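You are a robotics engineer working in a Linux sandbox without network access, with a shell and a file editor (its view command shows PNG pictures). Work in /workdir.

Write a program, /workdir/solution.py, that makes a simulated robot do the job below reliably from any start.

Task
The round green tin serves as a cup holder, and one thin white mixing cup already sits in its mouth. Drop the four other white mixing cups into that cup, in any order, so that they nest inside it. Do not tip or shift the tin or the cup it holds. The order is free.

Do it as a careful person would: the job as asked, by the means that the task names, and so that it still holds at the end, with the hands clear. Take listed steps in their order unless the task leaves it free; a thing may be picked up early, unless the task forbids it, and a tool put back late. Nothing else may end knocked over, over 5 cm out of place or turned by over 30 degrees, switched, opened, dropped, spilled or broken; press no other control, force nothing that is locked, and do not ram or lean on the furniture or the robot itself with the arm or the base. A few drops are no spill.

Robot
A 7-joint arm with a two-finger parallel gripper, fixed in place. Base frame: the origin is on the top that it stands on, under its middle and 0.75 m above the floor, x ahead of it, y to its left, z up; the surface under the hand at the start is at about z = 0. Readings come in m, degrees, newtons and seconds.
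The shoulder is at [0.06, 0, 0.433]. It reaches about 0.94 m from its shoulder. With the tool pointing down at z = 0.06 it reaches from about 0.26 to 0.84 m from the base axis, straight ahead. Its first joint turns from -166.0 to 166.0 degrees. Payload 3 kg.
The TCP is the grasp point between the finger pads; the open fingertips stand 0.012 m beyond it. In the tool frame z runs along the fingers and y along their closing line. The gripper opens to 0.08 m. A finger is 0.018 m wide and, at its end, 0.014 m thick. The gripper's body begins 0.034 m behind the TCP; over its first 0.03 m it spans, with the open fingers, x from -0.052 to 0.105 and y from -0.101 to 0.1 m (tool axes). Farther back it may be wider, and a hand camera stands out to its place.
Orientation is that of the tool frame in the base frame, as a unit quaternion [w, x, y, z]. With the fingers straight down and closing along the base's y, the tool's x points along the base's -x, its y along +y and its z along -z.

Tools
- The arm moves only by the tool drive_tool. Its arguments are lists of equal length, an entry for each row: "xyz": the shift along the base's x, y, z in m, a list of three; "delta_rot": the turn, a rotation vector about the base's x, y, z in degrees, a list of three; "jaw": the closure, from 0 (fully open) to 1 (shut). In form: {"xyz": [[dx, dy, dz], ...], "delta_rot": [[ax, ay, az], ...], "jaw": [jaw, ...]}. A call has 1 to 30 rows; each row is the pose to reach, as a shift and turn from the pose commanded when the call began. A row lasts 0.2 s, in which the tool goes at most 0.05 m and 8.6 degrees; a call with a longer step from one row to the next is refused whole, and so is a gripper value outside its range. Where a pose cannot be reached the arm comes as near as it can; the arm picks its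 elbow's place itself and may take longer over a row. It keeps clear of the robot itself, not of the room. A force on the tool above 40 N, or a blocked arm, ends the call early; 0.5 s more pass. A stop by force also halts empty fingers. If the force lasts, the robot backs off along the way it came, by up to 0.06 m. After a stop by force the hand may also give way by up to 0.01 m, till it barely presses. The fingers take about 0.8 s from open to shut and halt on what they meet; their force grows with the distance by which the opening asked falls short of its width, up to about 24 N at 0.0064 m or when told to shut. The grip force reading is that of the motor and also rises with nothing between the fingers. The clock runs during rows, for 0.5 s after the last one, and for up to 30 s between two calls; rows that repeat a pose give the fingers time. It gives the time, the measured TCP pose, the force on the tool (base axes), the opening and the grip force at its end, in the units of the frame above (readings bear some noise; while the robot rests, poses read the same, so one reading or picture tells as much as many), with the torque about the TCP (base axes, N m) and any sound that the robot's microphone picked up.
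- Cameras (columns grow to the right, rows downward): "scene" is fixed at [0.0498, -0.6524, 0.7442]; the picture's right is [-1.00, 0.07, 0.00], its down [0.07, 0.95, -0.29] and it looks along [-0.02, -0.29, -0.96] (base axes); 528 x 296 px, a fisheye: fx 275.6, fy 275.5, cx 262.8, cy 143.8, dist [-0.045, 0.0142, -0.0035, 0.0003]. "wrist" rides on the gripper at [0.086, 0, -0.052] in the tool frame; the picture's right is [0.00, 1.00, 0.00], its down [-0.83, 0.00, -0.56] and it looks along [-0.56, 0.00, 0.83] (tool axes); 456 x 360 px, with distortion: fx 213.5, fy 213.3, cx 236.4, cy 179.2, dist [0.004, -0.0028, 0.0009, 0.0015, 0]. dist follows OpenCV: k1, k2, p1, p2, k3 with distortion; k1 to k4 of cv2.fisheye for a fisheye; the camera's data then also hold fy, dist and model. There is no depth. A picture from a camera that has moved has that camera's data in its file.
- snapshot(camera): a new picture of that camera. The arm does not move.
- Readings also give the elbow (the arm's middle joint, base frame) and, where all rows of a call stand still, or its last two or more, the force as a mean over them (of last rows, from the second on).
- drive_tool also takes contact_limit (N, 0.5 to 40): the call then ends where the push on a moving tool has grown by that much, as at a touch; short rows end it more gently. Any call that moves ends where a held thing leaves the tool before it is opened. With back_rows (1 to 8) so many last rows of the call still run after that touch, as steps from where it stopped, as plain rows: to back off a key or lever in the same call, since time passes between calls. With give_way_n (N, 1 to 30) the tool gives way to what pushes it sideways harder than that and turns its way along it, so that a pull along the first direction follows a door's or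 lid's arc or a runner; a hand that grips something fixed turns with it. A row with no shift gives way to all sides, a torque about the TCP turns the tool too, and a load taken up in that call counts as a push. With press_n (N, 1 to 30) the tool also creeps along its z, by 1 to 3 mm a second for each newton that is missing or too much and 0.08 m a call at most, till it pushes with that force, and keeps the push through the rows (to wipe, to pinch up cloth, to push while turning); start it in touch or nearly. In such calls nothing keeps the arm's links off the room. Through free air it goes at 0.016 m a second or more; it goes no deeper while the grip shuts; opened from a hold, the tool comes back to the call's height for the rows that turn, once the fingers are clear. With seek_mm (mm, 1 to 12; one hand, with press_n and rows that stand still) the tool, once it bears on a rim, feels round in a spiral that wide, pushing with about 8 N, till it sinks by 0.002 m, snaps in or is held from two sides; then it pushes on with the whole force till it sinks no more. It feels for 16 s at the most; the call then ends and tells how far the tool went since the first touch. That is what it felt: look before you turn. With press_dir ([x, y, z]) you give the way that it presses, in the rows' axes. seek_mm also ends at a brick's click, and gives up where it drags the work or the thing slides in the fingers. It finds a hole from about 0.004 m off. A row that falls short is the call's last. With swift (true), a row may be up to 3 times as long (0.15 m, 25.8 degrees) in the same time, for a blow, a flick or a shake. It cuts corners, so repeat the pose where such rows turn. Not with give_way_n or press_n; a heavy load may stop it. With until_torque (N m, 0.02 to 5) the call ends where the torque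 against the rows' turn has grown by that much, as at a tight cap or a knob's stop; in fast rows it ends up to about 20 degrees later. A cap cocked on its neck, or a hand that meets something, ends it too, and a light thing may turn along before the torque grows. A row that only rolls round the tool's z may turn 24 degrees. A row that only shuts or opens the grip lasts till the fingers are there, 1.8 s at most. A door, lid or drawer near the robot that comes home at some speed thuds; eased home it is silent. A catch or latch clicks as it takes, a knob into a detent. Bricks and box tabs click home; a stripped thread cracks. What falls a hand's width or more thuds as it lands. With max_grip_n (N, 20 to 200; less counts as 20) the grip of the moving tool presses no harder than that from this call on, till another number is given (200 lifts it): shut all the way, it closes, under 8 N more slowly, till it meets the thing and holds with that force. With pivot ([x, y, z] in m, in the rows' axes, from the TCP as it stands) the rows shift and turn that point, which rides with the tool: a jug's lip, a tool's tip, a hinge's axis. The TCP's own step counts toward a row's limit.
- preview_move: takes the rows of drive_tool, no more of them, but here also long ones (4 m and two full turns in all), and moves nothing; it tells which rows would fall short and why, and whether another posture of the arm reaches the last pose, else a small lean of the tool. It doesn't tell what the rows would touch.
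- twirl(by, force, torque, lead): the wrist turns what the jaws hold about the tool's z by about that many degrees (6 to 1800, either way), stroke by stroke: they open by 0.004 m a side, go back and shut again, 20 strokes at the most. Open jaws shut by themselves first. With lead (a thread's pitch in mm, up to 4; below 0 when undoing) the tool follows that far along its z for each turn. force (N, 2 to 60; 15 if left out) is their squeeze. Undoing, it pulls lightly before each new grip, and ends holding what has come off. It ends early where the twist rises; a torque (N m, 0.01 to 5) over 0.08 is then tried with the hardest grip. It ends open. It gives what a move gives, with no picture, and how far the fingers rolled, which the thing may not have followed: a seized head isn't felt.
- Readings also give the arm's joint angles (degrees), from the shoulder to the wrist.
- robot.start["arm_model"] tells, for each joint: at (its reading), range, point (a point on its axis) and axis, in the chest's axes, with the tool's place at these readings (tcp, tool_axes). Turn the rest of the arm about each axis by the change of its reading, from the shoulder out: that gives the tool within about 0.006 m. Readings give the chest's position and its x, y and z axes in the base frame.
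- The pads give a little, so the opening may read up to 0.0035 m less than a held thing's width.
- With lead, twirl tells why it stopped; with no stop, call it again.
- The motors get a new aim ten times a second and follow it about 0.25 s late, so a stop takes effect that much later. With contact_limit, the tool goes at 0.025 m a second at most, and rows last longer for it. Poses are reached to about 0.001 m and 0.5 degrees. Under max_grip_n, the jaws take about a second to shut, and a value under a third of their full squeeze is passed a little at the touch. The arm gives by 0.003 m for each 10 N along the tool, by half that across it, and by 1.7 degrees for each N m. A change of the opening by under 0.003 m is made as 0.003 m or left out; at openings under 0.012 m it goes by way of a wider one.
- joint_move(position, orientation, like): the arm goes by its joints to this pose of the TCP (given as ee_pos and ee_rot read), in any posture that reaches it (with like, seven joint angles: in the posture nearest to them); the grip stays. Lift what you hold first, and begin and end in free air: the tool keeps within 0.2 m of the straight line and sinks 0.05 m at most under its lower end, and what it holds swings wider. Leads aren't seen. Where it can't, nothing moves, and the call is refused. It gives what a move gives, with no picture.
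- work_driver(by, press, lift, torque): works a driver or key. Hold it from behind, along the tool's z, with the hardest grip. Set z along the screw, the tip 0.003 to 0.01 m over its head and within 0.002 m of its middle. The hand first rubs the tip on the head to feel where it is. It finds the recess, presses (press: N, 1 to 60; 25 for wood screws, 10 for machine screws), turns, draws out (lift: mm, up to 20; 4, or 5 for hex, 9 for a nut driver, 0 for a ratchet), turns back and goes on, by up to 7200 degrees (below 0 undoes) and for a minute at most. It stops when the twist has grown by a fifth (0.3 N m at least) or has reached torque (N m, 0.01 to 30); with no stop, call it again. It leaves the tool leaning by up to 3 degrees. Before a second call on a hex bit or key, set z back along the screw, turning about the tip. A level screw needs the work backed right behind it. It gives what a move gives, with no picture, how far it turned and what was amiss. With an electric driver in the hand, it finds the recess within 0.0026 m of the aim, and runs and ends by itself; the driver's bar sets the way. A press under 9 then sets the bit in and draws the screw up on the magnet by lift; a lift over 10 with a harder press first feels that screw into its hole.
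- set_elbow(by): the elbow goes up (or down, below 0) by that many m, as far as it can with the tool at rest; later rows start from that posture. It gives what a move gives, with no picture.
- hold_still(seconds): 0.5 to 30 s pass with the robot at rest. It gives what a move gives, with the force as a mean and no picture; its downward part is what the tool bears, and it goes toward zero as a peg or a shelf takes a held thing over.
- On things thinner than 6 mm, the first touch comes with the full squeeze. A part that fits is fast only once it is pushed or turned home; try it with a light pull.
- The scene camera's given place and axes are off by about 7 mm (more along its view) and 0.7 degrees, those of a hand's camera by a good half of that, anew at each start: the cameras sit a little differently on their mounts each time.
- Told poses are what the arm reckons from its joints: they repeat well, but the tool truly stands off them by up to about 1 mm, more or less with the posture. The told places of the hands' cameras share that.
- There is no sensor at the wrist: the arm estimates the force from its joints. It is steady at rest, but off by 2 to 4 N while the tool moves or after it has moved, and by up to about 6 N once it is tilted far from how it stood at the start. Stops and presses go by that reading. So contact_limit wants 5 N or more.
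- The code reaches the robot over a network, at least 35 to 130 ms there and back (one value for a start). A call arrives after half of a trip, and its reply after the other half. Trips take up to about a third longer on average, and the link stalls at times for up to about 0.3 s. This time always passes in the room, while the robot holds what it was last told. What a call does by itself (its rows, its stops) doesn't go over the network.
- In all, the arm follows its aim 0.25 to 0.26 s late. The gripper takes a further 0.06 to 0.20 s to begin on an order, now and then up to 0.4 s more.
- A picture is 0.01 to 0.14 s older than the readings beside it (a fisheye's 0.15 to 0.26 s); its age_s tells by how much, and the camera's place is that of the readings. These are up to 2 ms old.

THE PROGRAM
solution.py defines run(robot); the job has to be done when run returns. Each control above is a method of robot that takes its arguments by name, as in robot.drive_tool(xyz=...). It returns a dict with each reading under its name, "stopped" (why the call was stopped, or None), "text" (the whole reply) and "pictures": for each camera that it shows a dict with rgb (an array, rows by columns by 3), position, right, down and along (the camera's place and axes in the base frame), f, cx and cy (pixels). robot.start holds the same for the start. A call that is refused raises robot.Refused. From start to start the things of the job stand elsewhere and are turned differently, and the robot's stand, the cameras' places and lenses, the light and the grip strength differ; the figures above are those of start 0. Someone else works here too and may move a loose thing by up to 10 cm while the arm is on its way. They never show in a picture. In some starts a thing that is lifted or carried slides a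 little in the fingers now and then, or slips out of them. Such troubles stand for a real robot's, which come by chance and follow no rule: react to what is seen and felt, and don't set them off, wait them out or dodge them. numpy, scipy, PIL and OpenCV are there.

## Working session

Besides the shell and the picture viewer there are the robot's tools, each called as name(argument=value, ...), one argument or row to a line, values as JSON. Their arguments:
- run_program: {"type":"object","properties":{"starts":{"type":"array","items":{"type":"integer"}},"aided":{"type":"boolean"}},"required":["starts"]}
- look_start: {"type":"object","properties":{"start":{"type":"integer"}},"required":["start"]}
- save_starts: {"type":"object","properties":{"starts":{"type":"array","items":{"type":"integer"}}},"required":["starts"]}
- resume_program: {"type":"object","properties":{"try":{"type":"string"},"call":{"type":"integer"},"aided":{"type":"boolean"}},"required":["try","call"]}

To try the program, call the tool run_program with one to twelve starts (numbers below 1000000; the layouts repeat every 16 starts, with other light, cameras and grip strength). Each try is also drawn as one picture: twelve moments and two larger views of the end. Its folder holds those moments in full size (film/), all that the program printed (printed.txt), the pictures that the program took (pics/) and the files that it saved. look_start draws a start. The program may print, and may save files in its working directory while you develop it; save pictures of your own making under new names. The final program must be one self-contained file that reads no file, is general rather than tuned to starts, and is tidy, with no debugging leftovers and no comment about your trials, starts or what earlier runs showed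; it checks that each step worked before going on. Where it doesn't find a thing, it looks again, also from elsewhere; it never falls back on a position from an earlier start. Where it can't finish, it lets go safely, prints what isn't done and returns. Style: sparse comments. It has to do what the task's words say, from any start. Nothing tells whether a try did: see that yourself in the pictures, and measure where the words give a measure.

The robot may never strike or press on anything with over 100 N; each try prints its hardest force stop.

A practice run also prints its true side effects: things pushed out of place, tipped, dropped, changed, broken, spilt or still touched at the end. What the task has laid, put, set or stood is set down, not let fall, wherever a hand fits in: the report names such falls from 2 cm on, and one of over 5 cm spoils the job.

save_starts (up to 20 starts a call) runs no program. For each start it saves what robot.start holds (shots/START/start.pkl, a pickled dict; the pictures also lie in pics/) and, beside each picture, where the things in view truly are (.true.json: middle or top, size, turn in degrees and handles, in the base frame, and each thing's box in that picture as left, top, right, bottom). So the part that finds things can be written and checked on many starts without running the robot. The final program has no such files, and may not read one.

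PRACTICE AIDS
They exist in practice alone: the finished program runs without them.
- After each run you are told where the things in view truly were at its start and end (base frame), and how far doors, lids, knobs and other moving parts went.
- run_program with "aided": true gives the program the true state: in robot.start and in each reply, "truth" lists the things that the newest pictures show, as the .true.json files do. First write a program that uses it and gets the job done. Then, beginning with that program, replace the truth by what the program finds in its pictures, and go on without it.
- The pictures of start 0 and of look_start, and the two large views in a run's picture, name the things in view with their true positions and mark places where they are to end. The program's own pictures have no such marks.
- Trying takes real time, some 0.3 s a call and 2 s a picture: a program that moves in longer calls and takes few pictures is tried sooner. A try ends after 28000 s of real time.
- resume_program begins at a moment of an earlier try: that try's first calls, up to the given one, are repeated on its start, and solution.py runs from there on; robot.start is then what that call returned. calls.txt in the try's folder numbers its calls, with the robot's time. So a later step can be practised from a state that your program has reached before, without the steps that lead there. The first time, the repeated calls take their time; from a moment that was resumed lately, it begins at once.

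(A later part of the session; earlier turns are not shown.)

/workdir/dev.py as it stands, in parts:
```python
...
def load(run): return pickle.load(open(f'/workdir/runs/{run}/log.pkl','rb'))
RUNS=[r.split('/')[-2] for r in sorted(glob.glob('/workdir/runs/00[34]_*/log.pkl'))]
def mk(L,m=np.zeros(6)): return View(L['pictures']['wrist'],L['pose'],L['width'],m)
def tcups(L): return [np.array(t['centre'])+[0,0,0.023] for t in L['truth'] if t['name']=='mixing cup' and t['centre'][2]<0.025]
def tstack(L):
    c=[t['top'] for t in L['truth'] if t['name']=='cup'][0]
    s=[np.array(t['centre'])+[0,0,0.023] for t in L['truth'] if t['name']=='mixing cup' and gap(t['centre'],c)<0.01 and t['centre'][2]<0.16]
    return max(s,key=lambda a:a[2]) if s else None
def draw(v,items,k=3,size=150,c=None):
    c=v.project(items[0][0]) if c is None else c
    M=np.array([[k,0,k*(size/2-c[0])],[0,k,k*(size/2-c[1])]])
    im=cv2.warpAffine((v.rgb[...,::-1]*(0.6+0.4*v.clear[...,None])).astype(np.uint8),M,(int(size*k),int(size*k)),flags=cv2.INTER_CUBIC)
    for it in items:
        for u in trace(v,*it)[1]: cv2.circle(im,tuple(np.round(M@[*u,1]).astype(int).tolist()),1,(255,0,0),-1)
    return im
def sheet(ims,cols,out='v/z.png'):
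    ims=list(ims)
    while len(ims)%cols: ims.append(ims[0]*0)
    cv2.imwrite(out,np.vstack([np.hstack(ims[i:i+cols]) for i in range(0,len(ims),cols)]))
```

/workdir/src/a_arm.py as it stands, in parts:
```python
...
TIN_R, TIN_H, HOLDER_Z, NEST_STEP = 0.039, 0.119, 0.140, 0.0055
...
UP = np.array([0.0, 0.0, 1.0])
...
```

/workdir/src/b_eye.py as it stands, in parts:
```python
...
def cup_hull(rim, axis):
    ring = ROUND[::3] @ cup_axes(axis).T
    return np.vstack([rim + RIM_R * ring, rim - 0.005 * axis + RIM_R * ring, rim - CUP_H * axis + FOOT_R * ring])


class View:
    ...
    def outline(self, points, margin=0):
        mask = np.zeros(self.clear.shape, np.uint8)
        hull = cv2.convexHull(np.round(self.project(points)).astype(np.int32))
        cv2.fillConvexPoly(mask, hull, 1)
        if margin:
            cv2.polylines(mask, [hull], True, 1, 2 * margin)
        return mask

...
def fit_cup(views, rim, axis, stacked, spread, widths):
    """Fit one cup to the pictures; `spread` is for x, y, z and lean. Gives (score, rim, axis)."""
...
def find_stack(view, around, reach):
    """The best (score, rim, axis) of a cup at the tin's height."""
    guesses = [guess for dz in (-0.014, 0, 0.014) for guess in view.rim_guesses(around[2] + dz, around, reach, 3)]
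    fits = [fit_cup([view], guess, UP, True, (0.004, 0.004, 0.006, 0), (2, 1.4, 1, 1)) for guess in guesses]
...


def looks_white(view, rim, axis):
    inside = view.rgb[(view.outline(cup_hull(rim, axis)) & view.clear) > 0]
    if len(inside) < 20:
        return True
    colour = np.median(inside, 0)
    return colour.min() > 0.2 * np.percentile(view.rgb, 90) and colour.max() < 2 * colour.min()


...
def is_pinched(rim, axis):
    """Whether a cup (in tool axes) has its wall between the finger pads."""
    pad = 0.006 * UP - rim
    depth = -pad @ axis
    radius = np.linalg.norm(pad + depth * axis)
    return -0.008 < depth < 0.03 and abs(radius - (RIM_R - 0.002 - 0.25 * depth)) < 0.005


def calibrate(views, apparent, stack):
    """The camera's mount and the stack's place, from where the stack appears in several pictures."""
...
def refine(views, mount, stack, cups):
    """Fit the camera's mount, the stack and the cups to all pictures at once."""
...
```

```bash
cd /workdir && ls && cat src/a_arm.py
```

```text
base.py
dev.py
e1.py
ev.py
geo.py
mont.py
mounts.pkl
mounts2.pkl
pics
rows.pkl
runs
shots
show.py
solution.py
src
start0
t.py
t2.py
t3.py
v
z.py
"""Nest four mixing cups in the cup that sits in the green tin.

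The wrist camera finds the cups by their edges. Each cup is pinched by its wall,
measured in the hand, lowered into the stack and let go just above its seat.
"""
import itertools

import cv2
import numpy as np
from scipy.optimize import least_squares
from scipy.spatial.transform import Rotation

# Sizes in m, angles in degrees. A cup's place is the middle of its rim.
RIM_R, FOOT_R, CUP_H, WALL_LEAN = 0.041, 0.029, 0.046, 14.5
TIN_R, TIN_H, HOLDER_Z, NEST_STEP = 0.039, 0.119, 0.140, 0.0055
LOOSE_CUPS = 4

SHOULDER = np.array([0.06, 0.0, 0.433])
PLATE = np.array([[-0.21, -0.145, 0.0], [0.145, 0.225, 0.10]])
OPENING = 0.08
UP = np.array([0.0, 0.0, 1.0])
DOWN = np.diag([-1.0, 1.0, -1.0])


def unit(v):
    return v / np.maximum(np.linalg.norm(v, axis=-1, keepdims=True), 1e-12)


def turn(vector):
    return Rotation.from_rotvec(np.array(vector, float), degrees=True).as_matrix()


def turn_of(matrix):
    return Rotation.from_matrix(matrix).as_rotvec(degrees=True)


def heading(degrees):
    a = np.radians(degrees)
    return np.stack([np.cos(a), np.sin(a), 0 * a], -1)


def angle(a, b):
    return np.degrees(np.arccos(np.clip(np.dot(unit(a), unit(b)), -1, 1)))


def swing(a, b):
    """The shortest turn that takes direction a to direction b."""
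    return turn(unit(np.cross(a, b)) * angle(a, b))


def gap(a, b):
    return float(np.hypot(a[0] - b[0], a[1] - b[1]))


def bearing(p):
    return float(np.degrees(np.arctan2(p[1] - SHOULDER[1], p[0] - SHOULDER[0])))


def to_polar(p, R):
    """Bearing, radius, height, roll of the wrist and lean of a tool pose."""
    lean = swing(-UP, R[:, 2])
    flat = lean.T @ R @ DOWN
    b = bearing(p)
    roll = (np.degrees(np.arctan2(flat[1, 0], flat[0, 0])) - b + 135) % 360 - 135
    return np.array([b, gap(p, SHOULDER), p[2], roll, *(turn(-b * UP) @ turn_of(lean))[:2]])


def from_polar(q):
    b, radius, z, roll, lean_x, lean_y = q
    p = np.array([*(SHOULDER + radius * heading(b))[:2], z])
    return p, turn(b * UP) @ turn([lean_x, lean_y, 0]) @ turn(roll * UP) @ DOWN


class Trouble(Exception):
    """A step did not work."""


class Arm:
    def __init__(self, robot):
        self.robot = robot
        self.reading = robot.start
        self.p, self.R = self.measured()
        self.jaw = 0.0

    def measured(self):
        w, x, y, z = self.reading["ee_rot"]
        return np.array(self.reading["ee_pos"], float), Rotation.from_quat([x, y, z, w]).as_matrix()

    def rows(self, poses):
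        return dict(xyz=[(p - self.p).tolist() for p, _ in poses],
                    delta_rot=[turn_of(R @ self.R.T).tolist() for _, R in poses],
                    jaw=[self.jaw] * len(poses))

    def follow(self, poses, **options):
        """Drive through the poses; tells whether the last one was reached."""
        for i in range(0, len(poses), 21):
            part = poses[i:i + 21]
            self.reading = self.robot.drive_tool(**self.rows(part), **options)
            self.p, self.R = part[-1]
            p, R = self.measured()
            LOG('drive', p.round(4), to_polar(p, R)[3:].round(), 'err', (1000 * (p - self.p)).round(1), np.linalg.norm(turn_of(R @ self.R.T)).round(1), 'F', self.reading['contact_force'], 'w', self.reading['width'], self.reading['stopped'] or '', np.round(self.reading['joint angles']).astype(int), self.reading['time_s'])
            if (self.reading["stopped"] or np.linalg.norm(p - self.p) > 0.004
                    or np.linalg.norm(turn_of(R @ self.R.T)) > 2.5):
                self.p, self.R = p, R
                return False
        return True

    @staticmethod
    def pace(pose_at, step):
        """Poses along pose_at(0..1), eased at both ends and within the limits of a row."""
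        for n in itertools.count(2):
            s = np.linspace(0, 1, n + 1)
            poses = [pose_at(t) for t in 0.4 * s + 0.6 * (0.5 - 0.5 * np.cos(np.pi * s))]
            if all(np.linalg.norm(b[0] - a[0]) <= step and np.linalg.norm(turn_of(b[1] @ a[1].T)) <= 8
                   for a, b in zip(poses, poses[1:])):
                return poses[1:]

    def line(self, p, R=None, step=0.04, **options):
        p0, R0 = self.p, self.R
        spin = np.zeros(3) if R is None else turn_of(R @ R0.T)
        return self.follow(self.pace(lambda t: (p0 + t * (p - p0), turn(t * spin) @ R0), step), **options)

    def arc(self, p, R, step=0.045):
        """Go round the shoulder's axis, turning the wrist the way that its range allows."""
        a, b = to_polar(self.p, self.R), to_polar(p, R)
        return self.follow(self.pace(lambda t: from_polar(a + t * (b - a)), step))

    def grip(self, opening):
        self.jaw = float(np.clip(1 - opening / OPENING, 0, 1))
        self.follow([(self.p, self.R)])
        return self.reading["width"]

    def can_reach(self, poses):
        try:
            reply = self.robot.preview_move(**self.rows(poses))
        except self.robot.Refused:
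            return False
        LOG('preview', reply['text'])
        return "would fall short" not in reply or str(reply["would fall short"]).startswith("no")
```

```bash
cd /workdir && cat src/b_eye.py
```

```text
# Circles on a cup as (radius, height over the rim).
EDGES = {"mouth": (0.0391, 0.0), "lip": (0.0411, -0.0005), "hem": (0.0402, -0.0045),
         "floor": (0.0286, -0.0452), "foot": (FOOT_R, -0.0455)}
# Whether the picture mostly gets brighter (1) or darker (-1) across an edge, going outward.
BRIGHTER = {"mouth": 1, "lip": -1, "floor": 1}
WORTH = {"mouth": 1.0, "lip": 0.7, "hem": 0.2, "floor": 1.5, "foot": 1.0, "side": 1.0}
FAINT, SURE = 0.5, 0.6
MOUNT_SPREAD = np.array([0.004, 0.004, 0.006, 0.5, 0.5, 0.5])
ROUND = heading(np.arange(0, 360, 5.0))


def cup_axes(axis):
    x, y, z = axis
    k = 1 / max(1 + z, 1e-9)
    return np.array([[1 - k * x * x, -k * x * y, x], [-k * x * y, 1 - k * y * y, y], [-x, -y, z]])


def cup_hull(rim, axis):
    ring = ROUND[::3] @ cup_axes(axis).T
    return np.vstack([rim + RIM_R * ring, rim - 0.005 * axis + RIM_R * ring, rim - CUP_H * axis + FOOT_R * ring])


class View:
    """A picture of the wrist camera. `mount` corrects the camera's told place and axes."""

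    def __init__(self, picture, tool, opening, mount):
        self.rgb = picture["rgb"]
        self.lens = picture
        self.tool = tool
        u, _, vt = np.linalg.svd(np.column_stack([picture[k] for k in ("right", "down", "along")]))
        self.told = np.array(picture["position"], float), u @ vt
        self.set_mount(mount)
        self.log = np.log(self.rgb.astype(np.float32) + 20)
        smooth = cv2.GaussianBlur(self.log, (0, 0), 0.7)
        self.grad = np.stack([cv2.Sobel(smooth, cv2.CV_32F, *d, scale=1 / 8) for d in ((1, 0), (0, 1))])
        grey = self.rgb.mean(2)
        lit = (grey > 90) & (grey < 250)
        slopes = np.sqrt((self.grad ** 2).sum(0).mean(2))
        self.noise = float(np.percentile(slopes[lit], 35)) if lit.sum() > 500 else 0.01
        self.clear = np.zeros(grey.shape, np.uint8)
        self.clear[2:-20, 2:-2] = 1
        p, R = tool
        for side in (1, -1):
            for x, y, z in (((-0.012, 0.012), (-0.002, 0.017), (-0.012, 0.015)),
                            ((-0.013, 0.013), (0.002, 0.03), (-0.04, -0.004))):
                corners = np.array(list(itertools.product(x, side * (np.array(y) + opening / 2), z)))
                self.hide(p + corners @ R.T)

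    def set_mount(self, mount):
        self.p = self.told[0] + self.told[1] @ mount[:3]
        self.R = self.told[1] @ turn(mount[3:])

    def project(self, points):
        d = (points - self.p) @ self.R
        depth = np.maximum(d[..., 2], 1e-3)
        x, y = np.clip(d[..., 0] / depth, -2, 2), np.clip(d[..., 1] / depth, -2, 2)
        k1, k2, p1, p2, k3 = self.lens["dist"]
        r = x * x + y * y
        radial = 1 + r * (k1 + r * (k2 + r * k3))
        u = x * radial + 2 * p1 * x * y + p2 * (r + 2 * x * x)
        v = y * radial + 2 * p2 * x * y + p1 * (r + 2 * y * y)
        return np.stack([self.lens["f"] * u + self.lens["cx"], self.lens["fy"] * v + self.lens["cy"]], -1)

    def outline(self, points, margin=0):
        mask = np.zeros(self.clear.shape, np.uint8)
        hull = cv2.convexHull(np.round(self.project(points)).astype(np.int32))
        cv2.fillConvexPoly(mask, hull, 1)
        if margin:
            cv2.polylines(mask, [hull], True, 1, 2 * margin)
        return mask

    def hide(self, points, margin=1):
        self.clear[self.outline(points, margin) > 0] = 0

    @staticmethod
    def sample(image, pixels, mode=cv2.INTER_LINEAR):
        flat = pixels.astype(np.float32).reshape(len(pixels), -1, 2)
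        return cv2.remap(image, flat, None, mode).reshape(pixels.shape[:-1] + image.shape[2:])

    def sees(self, pixels):
        return self.sample(self.clear, pixels, cv2.INTER_NEAREST) > 0

    def edge_profiles(self, pixels, normals, names, steps):
        """How much of an edge (0 to 1) lies across each normal, at these steps along it."""
        at = pixels[:, None] + steps[:, None] * normals[:, None]
        gx, gy = (self.sample(g, at) for g in self.grad)
        nx, ny = normals[:, 0, None, None], normals[:, 1, None, None]
        slope = gx * nx + gy * ny
        across = (slope ** 2).mean(-1)
        along = ((gy * nx - gx * ny) ** 2).mean(-1)
        expected = np.array([BRIGHTER.get(name, 0) for name in names])[:, None] * slope.mean(-1) >= 0
        seen = self.sees(at) * np.where(expected, 1.0, 0.5)
        return across / (across + 6 * along + (2.5 * self.noise) ** 2) * seen, np.sqrt(across) * seen

    def rim_map(self, z, centre, reach, cell=0.0015):
        """For a grid of places at height z, how well a level rim there agrees with the picture."""
        n = int((reach + RIM_R) / cell) + 4
        ticks = cell * np.arange(-n, n + 1)
        grid = np.stack([*np.meshgrid(centre[0] + ticks, centre[1] + ticks), np.full((2 * n + 1,) * 2, z)], -1)
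        pixels = self.project(grid)
        seen = self.sees(pixels).astype(np.float32)
        gu, gv = (self.sample(g, pixels) for g in self.grad)
        power = (gu ** 2 + gv ** 2).mean(-1)
        (uy, ux), (vy, vx) = (np.gradient(pixels[..., i].astype(np.float32)) for i in (0, 1))
        gx, gy = gu * ux[..., None] + gv * vx[..., None], gu * uy[..., None] + gv * vy[..., None]
        weight = seen * power / (power + (2.5 * self.noise) ** 2) / ((gx ** 2 + gy ** 2).mean(-1) + 1e-12)
        k = int(RIM_R / cell) + 4
        x, y = np.meshgrid(*[cell * np.arange(-k, k + 1)] * 2)
        ring = np.exp(-0.5 * ((np.hypot(x, y) - RIM_R + 0.001) / 0.0014) ** 2)
        ring /= ring.sum()
        a = 2 * np.arctan2(y, x)

        def gather(field, kernel):
            return cv2.filter2D(field.astype(np.float32), -1, kernel, borderType=cv2.BORDER_CONSTANT)

        agree = (gather(weight * (gx ** 2 - gy ** 2).mean(-1), ring * np.cos(a))
                 + gather(weight * (2 * gx * gy).mean(-1), ring * np.sin(a)))
        near = np.hypot(*np.meshgrid(ticks, ticks)) <= reach
        return grid, near * agree / np.maximum(gather(seen, ring), 0.7)

    def rim_guesses(self, z, centre, reach, count):
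        grid, score = self.rim_map(z, centre, reach)
        peaks = (score >= cv2.dilate(score, np.ones((9, 9), np.uint8))) & (score > 0.2)
        order = np.argsort(-score[peaks])[:count]
        return list(grid[peaks][order])


def cup_edges(view, rim, axis, stacked):
    """Points and tangents, in the cup's own axes, of the edges that the camera can see, by name."""
    eye = (view.p - rim) @ cup_axes(axis)
    tangents = ROUND[:, [1, 0, 2]] * [-1, 1, 0]
    slope = (RIM_R - 0.0015 - FOOT_R) / CUP_H
    edges = {}
    for name, (radius, z) in EDGES.items():
        points = radius * ROUND + z * UP
        ray = eye - points
        at_rim = np.hypot(*(points + ray * (-z / ray[:, 2:]))[:, :2].T) if eye[2] > 0.005 else np.full(len(ray), 1.0)
        facing = (unit(ray) * (ROUND - slope * UP)).sum(1)
        shown = {"mouth": np.full(len(ray), eye[2] > 0.005),
                 "lip": np.full(len(ray), eye[2] > 0.005),
                 "hem": (facing > 0.05) & (not stacked),
                 "floor": at_rim < RIM_R - 0.005,
                 "foot": (facing > 0.05) & (at_rim > RIM_R + 0.003) & (not stacked)}[name]
        edges[name] = points[shown], tangents[shown]
    lean = slope * (eye[2] + (RIM_R - 0.0015) / slope) / max(np.hypot(*eye[:2]), 1e-6)
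    if abs(lean) < 0.9 and not stacked:
        out = heading(np.degrees(np.arctan2(eye[1], eye[0]) + np.array([1, -1]) * np.arccos(lean)))
        depth = np.linspace(0.016, CUP_H - 0.003, 8)[:, None, None]
        points = (RIM_R - 0.0015 - slope * depth) * out - depth * UP
        edges["side"] = points.reshape(-1, 3), np.tile(unit(slope * out + UP), (8, 1))
    return edges


def trace(view, rim, axis, stacked):
    """The visible edge points of a cup: in its own axes, as pixels, their normals and their names."""
    edges = cup_edges(view, rim, axis, stacked)
    points, tangents = (np.vstack([e[i] for e in edges.values()]) for i in (0, 1))
    names = np.concatenate([[name] * len(e[0]) for name, e in edges.items()])
    axes = cup_axes(axis)
    pixels = view.project(rim + points @ axes.T)
    along = unit(view.project(rim + (points + 1e-4 * tangents) @ axes.T) - pixels)
    seen = view.sees(pixels) if len(pixels) else np.zeros(0, bool)
    return points[seen], pixels[seen], (along[:, ::-1] * [-1, 1])[seen], names[seen]


def fit_edges(scene, spread, widths):
    """Move a model onto the edges of its pictures.

    scene(x) lists (view, rim, axis, stacked) for the unknowns x, which start at zero and are
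    expected within `spread`. `widths` are the shrinking search widths in pixels.
    """
    spread = np.diag(spread)[:, np.flatnonzero(spread)]
    x = np.zeros(spread.shape[1])
    for width in widths:
        traces = [trace(*item) for item in scene(spread @ x)]
        steps = np.linspace(-2.5, 2.5, 21) * max(width, 1.0)
        if sum(len(t[0]) for t in traces) < 12:
            break

        def offsets(x):
            return np.concatenate([((view.project(rim + points @ cup_axes(axis).T) - pixels) * normals).sum(1)
                                   for (view, rim, axis, _), (points, pixels, normals, _)
                                   in zip(scene(spread @ x), traces)])

        found = [item[0].edge_profiles(*t[1:], steps) for item, t in zip(scene(spread @ x), traces) if len(t[0])]
        edge, contrast = (np.vstack([f[i] for f in found]) for i in (0, 1))
        pull = edge * (contrast / (contrast.max(1, keepdims=True) + 1e-9)) ** (1.0 if width < 2 else 0.3)
        slopes = np.column_stack([offsets(x + 0.01 * e) / 0.01 for e in np.eye(len(x))])
        change = np.zeros(len(x))
        for _ in range(6):
            near = pull * np.exp(-0.5 * ((steps - (slopes @ change)[:, None]) / width) ** 2)
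            aim = (near @ steps) / (near.sum(1) + 1e-9)
            weight = near.max(1) / width ** 2
            change = np.linalg.solve((slopes.T * weight) @ slopes + np.eye(len(x)), (slopes.T * weight) @ aim - x)
        x += change
    scene(spread @ x)
    return spread @ x


def support(view, rim, axis, stacked):
    """How well (0 to 1) the picture shows this cup's edges, and what share of its rim is in sight."""
    _, pixels, normals, names = trace(view, rim, axis, stacked)
    share = float((names == "mouth").sum()) / len(ROUND)
    if share < 0.2:
        return 0.0, share
    edge = view.edge_profiles(pixels, normals, names, np.array([-0.7, 0.0, 0.7]))[0].max(1)
    return float(np.average(edge, weights=[WORTH[name] for name in names])), share


def tipped(axis, lean):
    return turn(cup_axes(axis) @ [*lean, 0]) @ axis


def fit_cup(views, rim, axis, stacked, spread, widths):
    """Fit one cup to the pictures; `spread` is for x, y, z and lean. Gives (score, rim, axis)."""
    x = fit_edges(lambda x: [(view, rim + x[:3], tipped(axis, x[3:]), stacked) for view in views],
                  [*spread, spread[3]], widths)
    rim, axis = rim + x[:3], tipped(axis, x[3:])
    scores, shares = np.array([support(view, rim, axis, stacked) for view in views]).T
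    weights = shares ** 2 * (shares > 0.3) / [np.linalg.norm(rim - view.p) for view in views]
    if not weights.any():
        return 0.0, rim, axis
    return float(np.average(scores, weights=weights)) * min(1.0, 0.5 + shares.max()), rim, axis


def best(fits):
    return max(fits, key=lambda fit: fit[0], default=(0.0, None, None))


def tin_hull(rim):
    return np.vstack([rim * [1, 1, 0] + TIN_R * ROUND, rim * [1, 1, 0] + TIN_H * UP + TIN_R * ROUND, rim + RIM_R * ROUND])


def shows_green(view, rim):
    """Whether green shows under this rim. The tin is glossy, so it need not from every side."""
    cup = view.outline(cup_hull(rim, UP), 3)
    body = view.rgb[(view.outline(tin_hull(rim)) & view.clear & (1 - cup)) > 0]
    if len(body) < 50 or not (cup & view.clear).any():
        return False
    r, g, b = ((body + 5.0) / (np.median(view.rgb[(cup & view.clear) > 0], 0) + 5)).T
    return ((g > 1.1 * r) & (g > 1.05 * b)).mean() > 0.1


def find_stack(view, around, reach):
    """The best (score, rim, axis) of a cup at the tin's height."""
    guesses = [guess for dz in (-0.014, 0, 0.014) for guess in view.rim_guesses(around[2] + dz, around, reach, 3)]
    fits = [fit_cup([view], guess, UP, True, (0.004, 0.004, 0.006, 0), (2, 1.4, 1, 1)) for guess in guesses]
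    return best(fit for fit in fits if abs(fit[1][2] - around[2]) < 0.035 and looks_white(view, *fit[1:]))


def looks_white(view, rim, axis):
    inside = view.rgb[(view.outline(cup_hull(rim, axis)) & view.clear) > 0]
    if len(inside) < 20:
        return True
    colour = np.median(inside, 0)
    return colour.min() > 0.2 * np.percentile(view.rgb, 90) and colour.max() < 2 * colour.min()


def find_cups(views, around, reach, stack):
    """Upright cups on the bench as (score, rim), the surest first."""
    guesses = []
    for view in views:
        for guess in view.rim_guesses(CUP_H, around, reach, 10 if reach > 0.2 else 5):
            if all(gap(guess, other) > 0.004 for other in guesses) and looks_white(view, guess, UP):
                guesses.append(guess)
    fits = [fit_cup(views, guess, UP, False, (0.004, 0.004, 0.002, 0), (2, 1.4, 1)) for guess in guesses]
    cups = []
    for score, rim, _ in sorted(fits, key=lambda fit: -fit[0]):
        if score > FAINT and all(gap(rim, other) > 1.75 * RIM_R for other in [stack] + [cup[1] for cup in cups]):
            cups.append((score, np.array([*rim[:2], CUP_H])))
    return cups


def find_held(view, held):
    """The best (score, rim, axis) of a cup in the fingers, in tool axes; `held` is how it was last."""
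    p, R = view.tool

    def slid(shift, pitch):
        about = turn([0, pitch, 0])
        return p + R @ (about @ held[0] + shift * UP), R @ about @ held[1]

    def fit(start):
        return fit_cup([view], *start, False, (0.003, 0.003, 0.003, 4), (6, 4, 3, 2, 1.4, 1, 1))

    fits = [fit(slid(shift, 0)) for shift in (0, 0.004)]
    if best(fits)[0] < SURE:
        fits += [fit(slid(shift, pitch)) for shift in (0, 0.005, 0.01) for pitch in range(-48, 49, 8)]
    fits = [(score, R.T @ (rim - p), R.T @ axis) for score, rim, axis in fits if looks_white(view, rim, axis)]
    return best(fit for fit in fits if is_pinched(*fit[1:]))


def is_pinched(rim, axis):
    """Whether a cup (in tool axes) has its wall between the finger pads."""
    pad = 0.006 * UP - rim
    depth = -pad @ axis
    radius = np.linalg.norm(pad + depth * axis)
    return -0.008 < depth < 0.03 and abs(radius - (RIM_R - 0.002 - 0.25 * depth)) < 0.005


def calibrate(views, apparent, stack):
    """The camera's mount and the stack's place, from where the stack appears in several pictures."""
    seen = [(rim - view.p) @ view.R for view, rim in zip(views, apparent)]

    def misses(x):
        for view in views:
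            view.set_mount(x[:6] * MOUNT_SPREAD)
        rim = stack + 0.01 * np.array([*x[6:], 0])
        errors = [((rim - view.p) @ view.R - at) / [0.0007, 0.0007, 0.002] for view, at in zip(views, seen)]
        return np.concatenate([*errors, x[:6]])

    solution = least_squares(misses, np.zeros(8))
    if np.abs(solution.fun).max() > 5:
        return None
    return refine(views, solution.x[:6] * MOUNT_SPREAD, stack + 0.01 * np.array([*solution.x[6:], 0]), [])


def refine(views, mount, stack, cups):
    """Fit the camera's mount, the stack and the cups to all pictures at once."""
    def scene(x):
        for view in views:
            view.set_mount(mount + x[:6])
        places = [rim + [*shift, 0] for rim, shift in zip([stack] + cups, x[6:].reshape(-1, 2))]
        return [(view, rim, UP, i == 0) for view in views for i, rim in enumerate(places)]

    x = fit_edges(scene, [*(0.3 * MOUNT_SPREAD)] + [0.002] * 2 * (1 + len(cups)), (2, 1.4, 1, 1, 1))
    return mount + x[:6], stack + [*x[6:8], 0]


class Clutter:
    """How high other things may stand, carved from pictures in which bare bench or floor shows."""
    CELL, REACH = 0.01, 1.15

    def __init__(self, views, stack):
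        ticks = np.arange(-self.REACH, self.REACH, self.CELL)
        ground = np.stack([*np.meshgrid(ticks, ticks, indexing="ij"), np.zeros((len(ticks),) * 2)], -1)
        masks = [self.bare(view, stack) for view in views]
        standing = np.ones(ground.shape[:2], bool)
        self.height = np.zeros(ground.shape[:2], np.float32)
        for z in np.arange(0.0, 0.17, 0.015):
            seen = np.zeros_like(standing)
            for view, bare in zip(views, masks):
                pixels = view.project(ground + z * UP)
                visible = view.sees(pixels)
                standing &= ~(visible & (view.sample(bare, pixels, cv2.INTER_NEAREST) > 0))
                seen |= visible
            standing &= seen | (z > 0)
            self.height[standing] = z + 0.01
        self.height = cv2.dilate(self.height, np.ones((3, 3), np.uint8))

    @staticmethod
    def bare(view, stack):
        def disc(size):
            return cv2.getStructuringElement(cv2.MORPH_ELLIPSE, (size, size))

        colour = cv2.GaussianBlur(view.rgb, (0, 0), 1.5).astype(float) + 5
        grey = colour.mean(2)
        bright = grey >= np.percentile(grey, 80)
        tint = colour / np.median(colour[bright], 0)
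        bench = (tint.mean(2) > 0.4) & (tint.max(2) < 1.3 * tint.min(2))
        smooth = np.hypot(*np.gradient(grey)) < 1.5
        floor = cv2.morphologyEx((smooth & ~bench).astype(np.uint8), cv2.MORPH_OPEN, disc(35))
        other = ~bench & (cv2.dilate(floor, disc(7)) == 0) & (view.outline(tin_hull(stack), 3) == 0)
        other = cv2.morphologyEx(other.astype(np.uint8), cv2.MORPH_OPEN, disc(7))
        return 1 - cv2.morphologyEx(other, cv2.MORPH_CLOSE, disc(15))

    def clearance(self, points):
        i, j = np.clip(np.round((points[:, :2] + self.REACH) / self.CELL).astype(int), 0, len(self.height) - 1).T
        over = self.height[i, j] > 0
        return float((points[:, 2] - self.height[i, j])[over].min(initial=1.0))
```

```bash
cd /workdir && cat src/c_plan.py src/e2.py && cat dev.py ev.py mont.py
```

```text
def box_points(x, y, z, spacing=0.012):
    axes = [np.linspace(a, b, int(np.ceil((b - a) / spacing)) + 1) for a, b in (x, y, z)]
    points = np.stack(np.meshgrid(*axes), -1).reshape(-1, 3)
    low, high = np.array([x, y, z]).T
    return points[(np.isclose(points, low) | np.isclose(points, high)).any(1)]


HAND = np.vstack([box_points((-0.009, 0.009), (-0.034, 0.034), (-0.034, 0.012)),
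                  box_points((-0.045, 0.034), (-0.101, 0.101), (-0.11, -0.034)),
                  box_points((-0.052, 0.105), (-0.025, 0.025), (-0.09, -0.034)),
                  box_points((-0.06, 0.06), (-0.06, 0.06), (-0.24, -0.11), 0.02)])
PINCH_DEPTH = 0.003
PINCH_OPENING = 0.034
TRAVEL_Z = 0.245


def plate_offset(points):
    return points - np.clip(points, *PLATE)


def clearance(points, posts):
    """Least distance of points from the robot's plate and from posts (x, y, top) of a cup's width."""
    least = np.linalg.norm(plate_offset(points), axis=1).min()
    for post in posts:
        side = np.hypot(*(points[:, :2] - post[:2]).T) - RIM_R
        above = points[:, 2] - post[2]
        outside = np.hypot(np.maximum(side, 0), np.maximum(above, 0))
        least = min(least, np.where(outside > 0, outside, np.maximum(side, above)).min())
    return float(least)


def posture(p, R):
    """How far the arm must stretch, and how much its wrist bends, with the elbow up."""
    hub = p - 0.2104 * R[:, 2]
    out = forearm = heading(bearing(hub))
    for _ in range(4):
        wrist = hub - 0.088 * unit(forearm - R[:, 2] * (forearm @ R[:, 2]))
        stretch = np.linalg.norm(wrist - SHOULDER)
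        along = unit(wrist - SHOULDER)
        dip = np.arccos(np.clip((stretch ** 2 + 0.3928 ** 2 - 0.3266 ** 2) / (2 * stretch * 0.3928), -1, 1))
        forearm = along * np.cos(dip) - unit(UP - along * along[2]) * np.sin(dip)
    return stretch, angle(forearm, R[:, 2]) * (1 if (hub - wrist) @ out > 0 else -1)


class Pinch:
    """A way to take an upright cup by its wall: from which side, and how the hand is turned."""

    def __init__(self, rim, side, flip, pitch, lean):
        out = heading(side)
        tangent = np.cross(UP, out)
        wall = turn(WALL_LEAN * tangent)
        z, y = wall @ -UP, flip * wall @ out
        seated = turn(pitch * y) @ np.column_stack([np.cross(y, z), y, z])
        self.R = turn(lean * tangent) @ seated
        self.offset = (RIM_R - 0.002) * out + PINCH_DEPTH * z
        self.held = (seated.T @ -self.offset, seated.T @ UP)
        self.p = rim + self.offset
        self.cost = abs(pitch) / 20 + lean / 10
        self.top = None
        away = plate_offset(rim)
        self.free = 0.012 * UP + unit(away) * max(0.0, RIM_R + 0.015 - np.linalg.norm(away))
        self.args = (side, flip, pitch, lean)

    def judge(self, posts):
        roll = to_polar(self.p, self.R)[3]
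        stretch, bend = posture(self.p, self.R)
        if not -80 < roll < 170 or stretch > 0.722:
            return False
        self.room = clearance(self.p + HAND @ self.R.T, posts)
        self.cost += (abs(roll - 20) / 150 + (max(0, 0.035 - self.room) / 0.012) ** 2
                      + (max(0, stretch - 0.69) / 0.012) ** 2 + (max(0, 25 - bend) / 12) ** 2)
        return self.room > 0.004

    def choose_way_up(self, posts):
        """The point at travel height through which the hand comes and goes."""
        ring = self.R @ self.held[0] + RIM_R * heading(np.arange(0, 360, 20)) - 0.02 * UP
        load = np.vstack([HAND @ self.R.T, ring])
        start = self.p + self.free
        best = np.inf
        for shift in [0 * UP] + [r * heading(a) for r in (0.03, 0.06, 0.1) for a in range(0, 360, 45)]:
            top = np.array([*(start + shift)[:2], TRAVEL_Z])
            stretch, bend = posture(top, self.R)
            room = min(clearance(start + t * (top - start) + load, posts) for t in (0.1, 0.25, 0.4, 0.55, 0.7))
            cost = (np.linalg.norm(shift) / 0.1 + (max(0, 0.03 - room) / 0.01) ** 2
                    + (max(0, 0.26 - stretch) / 0.015) ** 2 + (max(0, 25 - bend) / 12) ** 2
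                    + (max(0, stretch - 0.62) / 0.03) ** 2)
            if cost < best:
                best, self.top = cost, top
        self.cost += 0.5 * best


def rank_pinches(rim, posts):
    ways = itertools.product(range(0, 360, 15), (1, -1), (0, -20, 20), (0, 7, 14))
    pinches = [pinch for pinch in (Pinch(rim, *way) for way in ways) if pinch.judge(posts)]
    pinches = sorted(pinches, key=lambda pinch: pinch.cost)[:16]
    for pinch in pinches:
        pinch.choose_way_up(posts)
    return sorted(pinches, key=lambda pinch: pinch.cost)

import pickle
import builtins
_F=open('log.txt','w')
def LOG(*a): builtins.print(*a,file=_F,flush=True)
def aim(target, distance, roll, lean):
    b=bearing(target)
    _,R=from_polar([b,0,0,roll,0,0])
    R=R@turn([0,lean,0])
    along=R@np.array([-0.56,0,0.83]); 
    return target-distance*along-R@np.array([0.086,0,-0.052]),R
def run(robot):
    arm=Arm(robot); log=[]; known={}
    def cups(L): return [(t['centre'],t['tilt']) for t in L.get('truth',[]) if t['name']=='mixing cup']
    def snap(tag):
        L=robot.snapshot(camera='wrist'); L['tag']=tag; L['pose']=arm.measured(); L['width']=arm.reading['width']; L.pop('text'); log.append(L); LOG('  ',tag,cups(L)); return cups(L)
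    tin=[np.array([*t['top'][:2],HOLDER_Z]) for t in robot.start['truth'] if t['name']=='cup'][0]
    b=bearing(arm.p)
    arm.arc(*from_polar([b,0.34,0.36,0,0,8])); snap('search')
    b=bearing(tin)
    for d,roll,lean in ((0.24,-55,10),(0.17,10,0),(0.22,110,0)):
        arm.arc(*aim(tin,d,roll,lean)); snap('calib')
    for q in ([b,0.33,0.31,0,0,25],[b,0.48,0.32,0,0,12],[b,0.66,0.26,0,0,0]):
        arm.arc(*from_polar(q)); C=snap('survey')
    top=tin.copy()
    for k in range(6):
        C=[np.array([c[0],c[1],CUP_H]) for c,t in C if c[2]<0.05 and c[2]>0]
        if not C: break
        C.sort(key=lambda c:gap(c,tin)); c=C[0]
        P=rank_pinches(c,[top]+C[1:])
        for pin in P:
            LOG('pinch',pin.args,round(pin.cost,2),round(pin.room,3),(pin.top-pin.p).round(3))
            if arm.can_reach([(pin.top,pin.R),(pin.p,pin.R)]): break
        arm.jaw=1-PINCH_OPENING/OPENING
        arm.arc(pin.top,pin.R)
        near=pin.p-0.03*pin.R[:,2]
        arm.line(near+0.4*(pin.top-near)); C=snap('hover')
        if min(gap(x,c) for x,t in C)>0.003: print('MOVED',c,C); arm.line(pin.top); continue
        arm.line(near); C=snap('near')
        if min(gap(x,c) for x,t in C)>0.003: print('MOVED2',c,C); arm.line(pin.top); continue
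        arm.line(pin.p,contact_limit=8); arm.grip(0)
        arm.line(pin.p+pin.free,step=0.015); snap('lift'); log[-1]['held']=pin.held
        arm.line(pin.top)
        p,R=from_polar([bearing(tin),0.4,0.25,0,0,0]); R=swing(R@pin.held[1],UP)@R
        g=top+0.021*UP-R@pin.held[0]
        arm.arc(np.array([*g[:2],TRAVEL_Z+0.01]),R); C=snap('over'); log[-1]['held']=pin.held
        want=arm.p+R@(pin.held[0]-0.023*pin.held[1]); x,t=min(C,key=lambda c:np.linalg.norm(c[0]-want)); print('inhand',(1000*R.T@(x-want)).round(),t,end='; ')
        if np.linalg.norm(x-want)>0.03: print('LOST',C); arm.grip(0.08); arm.arc(*from_polar([bearing(tin),0.48,0.32,0,0,12])); C=snap('lost'); continue
        arm.line(g+0.03*UP); snap('entry'); log[-1]['held']=pin.held
        arm.line(g,contact_limit=6); snap('in'); log[-1]['held']=pin.held
        arm.grip(0.022); LOG(arm.reading['text'].split(chr(10))[-1])
        arm.line(g-0.035*R[:,2]); arm.jaw=0; arm.line(np.array([*(g-0.035*R[:,2])[:2],TRAVEL_Z])); C=snap('after')
        top[2]+=NEST_STEP
    print(C)
    pickle.dump(log,open('log.pkl','wb'))
import glob,pickle,time,json
def LOG(*a): pass
exec(open('/workdir/src/a_arm.py').read()+open('/workdir/src/b_eye.py').read()+open('/workdir/src/c_plan.py').read())
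def load(run): return pickle.load(open(f'/workdir/runs/{run}/log.pkl','rb'))
RUNS=[r.split('/')[-2] for r in sorted(glob.glob('/workdir/runs/00[34]_*/log.pkl'))]
def mk(L,m=np.zeros(6)): return View(L['pictures']['wrist'],L['pose'],L['width'],m)
def tcups(L): return [np.array(t['centre'])+[0,0,0.023] for t in L['truth'] if t['name']=='mixing cup' and t['centre'][2]<0.025]
def tstack(L):
    c=[t['top'] for t in L['truth'] if t['name']=='cup'][0]
    s=[np.array(t['centre'])+[0,0,0.023] for t in L['truth'] if t['name']=='mixing cup' and gap(t['centre'],c)<0.01 and t['centre'][2]<0.16]
    return max(s,key=lambda a:a[2]) if s else None
def draw(v,items,k=3,size=150,c=None):
    c=v.project(items[0][0]) if c is None else c
    M=np.array([[k,0,k*(size/2-c[0])],[0,k,k*(size/2-c[1])]])
    im=cv2.warpAffine((v.rgb[...,::-1]*(0.6+0.4*v.clear[...,None])).astype(np.uint8),M,(int(size*k),int(size*k)),flags=cv2.INTER_CUBIC)
    for it in items:
        for u in trace(v,*it)[1]: cv2.circle(im,tuple(np.round(M@[*u,1]).astype(int).tolist()),1,(255,0,0),-1)
    return im
def sheet(ims,cols,out='v/z.png'):
    ims=list(ims)
    while len(ims)%cols: ims.append(ims[0]*0)
    cv2.imwrite(out,np.vstack([np.hstack(ims[i:i+cols]) for i in range(0,len(ims),cols)]))
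from dev import *
import sys
if len(sys.argv)>1: exec(sys.argv[1])
R_={k:[] for k in('cal','held_over','held_entry','stack_over','stack_entry','rel','after','after_tilt','near','hover','sc_held','sc_stack','sc_after','sc_none')}
for run in RUNS:
    log=load(run); T=tstack(log[2]); T[2]=HOLDER_Z
    V=[mk(L) for L in log[1:4]]; F=[find_stack(v,T+[.005,.005,0],0.04) for v in V]
    m,st=calibrate(V,[f[1] for f in F],T+[.005,.005,0])
    S=[mk(L,m) for L in log[4:7]]
    m,st=refine(V+S,m,st,tcups(log[4])); R_['cal'].append(st-T)
    for L in log:
        tag=L['tag']
        if tag in('over','entry'):
            v=mk(L,m); p,R=v.tool; s,rim,ax=find_held(v,L['held']); R_['sc_held'].append([s])
            if not s: print('no held',run,tag); continue
            c=p+R@(rim-0.023*ax); tc=min([np.array(t['centre']) for t in L['truth'] if t['name']=='mixing cup'],key=lambda x:np.linalg.norm(x-c))
            fl=np.sign(L['held'][0][1]); B=turn(-bearing(T)*UP)*np.array([[1],[fl],[1]])
            R_['held_'+tag].append(B@(c-tc))
            v.hide(cup_hull(p+R@rim,R@ax),3); ts=tstack(L)
            if ts is None: continue
            s,r2,_=fit_cup([v],np.array([*st[:2],ts[2]]),UP,True,(.002,.002,.0005,0),(2,1.4,1,1))
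            if s: R_['stack_'+tag].append(B@(r2-ts))
            if tag=='over': R_['sc_stack'].append([s])
            if tag=='entry': R_['rel'].append(B@((c-tc)-(st-T)))
        if tag=='after':
            v=mk(L,m); ts=tstack(L)
            s,r2,ax=best(fit_cup([v],np.array([*st[:2],ts[2]+dz]),UP,True,(.0007,.0007,.003,2),(2,1.4,1,1)) for dz in(-.008,-.004,0,.004))
            R_['after'].append(r2-ts); R_['after_tilt'].append([angle(ax,UP)/1000]); R_['sc_after'].append([s])
        if tag in('near','hover'):
            v=mk(L,m); c=min(tcups(L),key=lambda c:gap(c,v.tool[0])); s,r2,ax=fit_cup([v],c+[.002,-.002,0],UP,False,(.004,.004,.001,0),(3,2,1.4,1,1)); R_[tag].append(r2-c)
            if tag=='hover' and len(R_['sc_none'])<12 and len(R_[tag])%4==0: R_['sc_none'].append([find_held(v,Pinch(c,0,1,0,0).held)[0]])
for k,a in R_.items():
    a=np.array(a)*(1 if k[:2]=='sc' else 1000); print(f'{k:12}',len(a),'mean',a.mean(0).round(2),'sd',a.std(0).round(2),'min',a.min(0).round(2),'max',a.max(0).round(2))
import sys,glob,cv2,numpy as np
def mont(files,out,cols=4,scale=1.0):
    im=[]
    for f in files:
        a=cv2.imread(f) if isinstance(f,str) else f
        a=cv2.resize(a,(int(456*scale),int(360*scale)),interpolation=cv2.INTER_AREA if scale<1 else cv2.INTER_CUBIC)
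        if isinstance(f,str): cv2.putText(a,f.split('/')[-1][:3],(3,14),0,0.5,(0,255,255),1)
        im.append(a)
    while len(im)%cols: im.append(im[0]*0)
    cv2.imwrite(out,np.vstack([np.hstack(im[i:i+cols]) for i in range(0,len(im),cols)]))
if __name__=='__main__':
    fs=sorted(glob.glob(sys.argv[1]+'/pics/*wrist.png'))
    a,b=(int(sys.argv[2]),int(sys.argv[3])) if len(sys.argv)>3 else (0,99)
    mont(fs[a:b],'v/m.png',4,float(sys.argv[4]) if len(sys.argv)>4 else 1)
```

```bash
cd /workdir && cat > t.py <<'EOF'
from dev import *
mounts={}
ims=[]
for run in RUNS:
    log=load(run); T=tstack(log[2]); T[2]=HOLDER_Z
    V=[mk(L) for L in log[1:4]]; F=[find_stack(v,T+[.005,.005,0],0.04) for v in V]
    m,st=calibrate(V,[f[1] for f in F],T+[.005,.005,0])
    S=[mk(L,m) for L in log[4:7]]
    m,st=refine(V+S,m,st,tcups(log[4])); mounts[run]=m,st
    for L in log:
        if L['tag'] in('over','entry'):
            v=mk(L,m); p,R=v.tool; held=L['held']
            s,rim,ax=fit_cup([v],p+R@held[0],R@held[1],False,(0.003,0.003,0.003,4),(6,4,3,2,1.4,1,1))
            rt,at=R.T@(rim-p),R.T@ax
            w=looks_white(v,rim,ax); pn=is_pinched(rt,at)
            if not(w and pn) or s<0.6:
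                pad=0.006*UP-rt; depth=-pad@at; radius=np.linalg.norm(pad+depth*at)
                inside=v.rgb[(v.outline(cup_hull(rim,ax))&v.clear)>0]
                print(run,L['tag'],round(s,2),w,pn,round(depth,4),round(radius-(RIM_R-0.002-0.25*depth),4),np.median(inside,0),np.percentile(v.rgb,90))
                ims.append(draw(v,[(rim,ax,False)],1.2,300))
pickle.dump(mounts,open('mounts3.pkl','wb'))
sheet(ims[:12],4)
EOF
time python t.py
```

```text
003_start15 over 0.75 False True 0.0077 0.0017 [71. 59. 43.] 216.0
003_start15 over 0.31 True True 0.0094 -0.0002 [124. 110.  93.] 234.0
004_start0 over 0.77 False True 0.0065 0.001 [89. 67. 44.] 220.0
004_start10 over 0.8 False True 0.0073 0.0023 [74. 55. 35.] 182.0
004_start11 over 0.74 False True 0.0102 0.0001 [79. 57. 38.] 196.0
004_start11 over 0.7 False True 0.0092 0.0002 [93. 67. 45.] 234.0
004_start6 over 0.74 False True 0.0072 -0.0008 [72. 53. 35.] 175.0
004_start6 over 0.74 False True 0.0061 0.0003 [72. 53. 35.] 178.0
004_start7 entry 0.74 False True 0.0109 0.0005 [77. 54. 36.] 189.0
004_start7 over 0.79 False True 0.0077 0.0007 [86. 62. 43.] 192.0
004_start7 entry 0.75 False True 0.0076 0.0009 [74. 52. 35.] 178.0
004_start7 entry 0.76 False True 0.0071 0.0008 [90. 64. 44.] 207.0
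004_start7 over 0.77 False True 0.0073 0.0008 [80. 56. 38.] 188.0
004_start7 entry 0.76 False True 0.0065 0.0014 [75. 51. 34.] 190.0
004_start9 over 0.8 False True 0.0063 0.0017 [72.5 54.  36. ] 163.0
004_start9 entry 0.8 False True 0.0064 0.0013 [74. 56. 37.] 169.0
real	0m28.812s
user	0m28.650s
sys	0m0.377s
```

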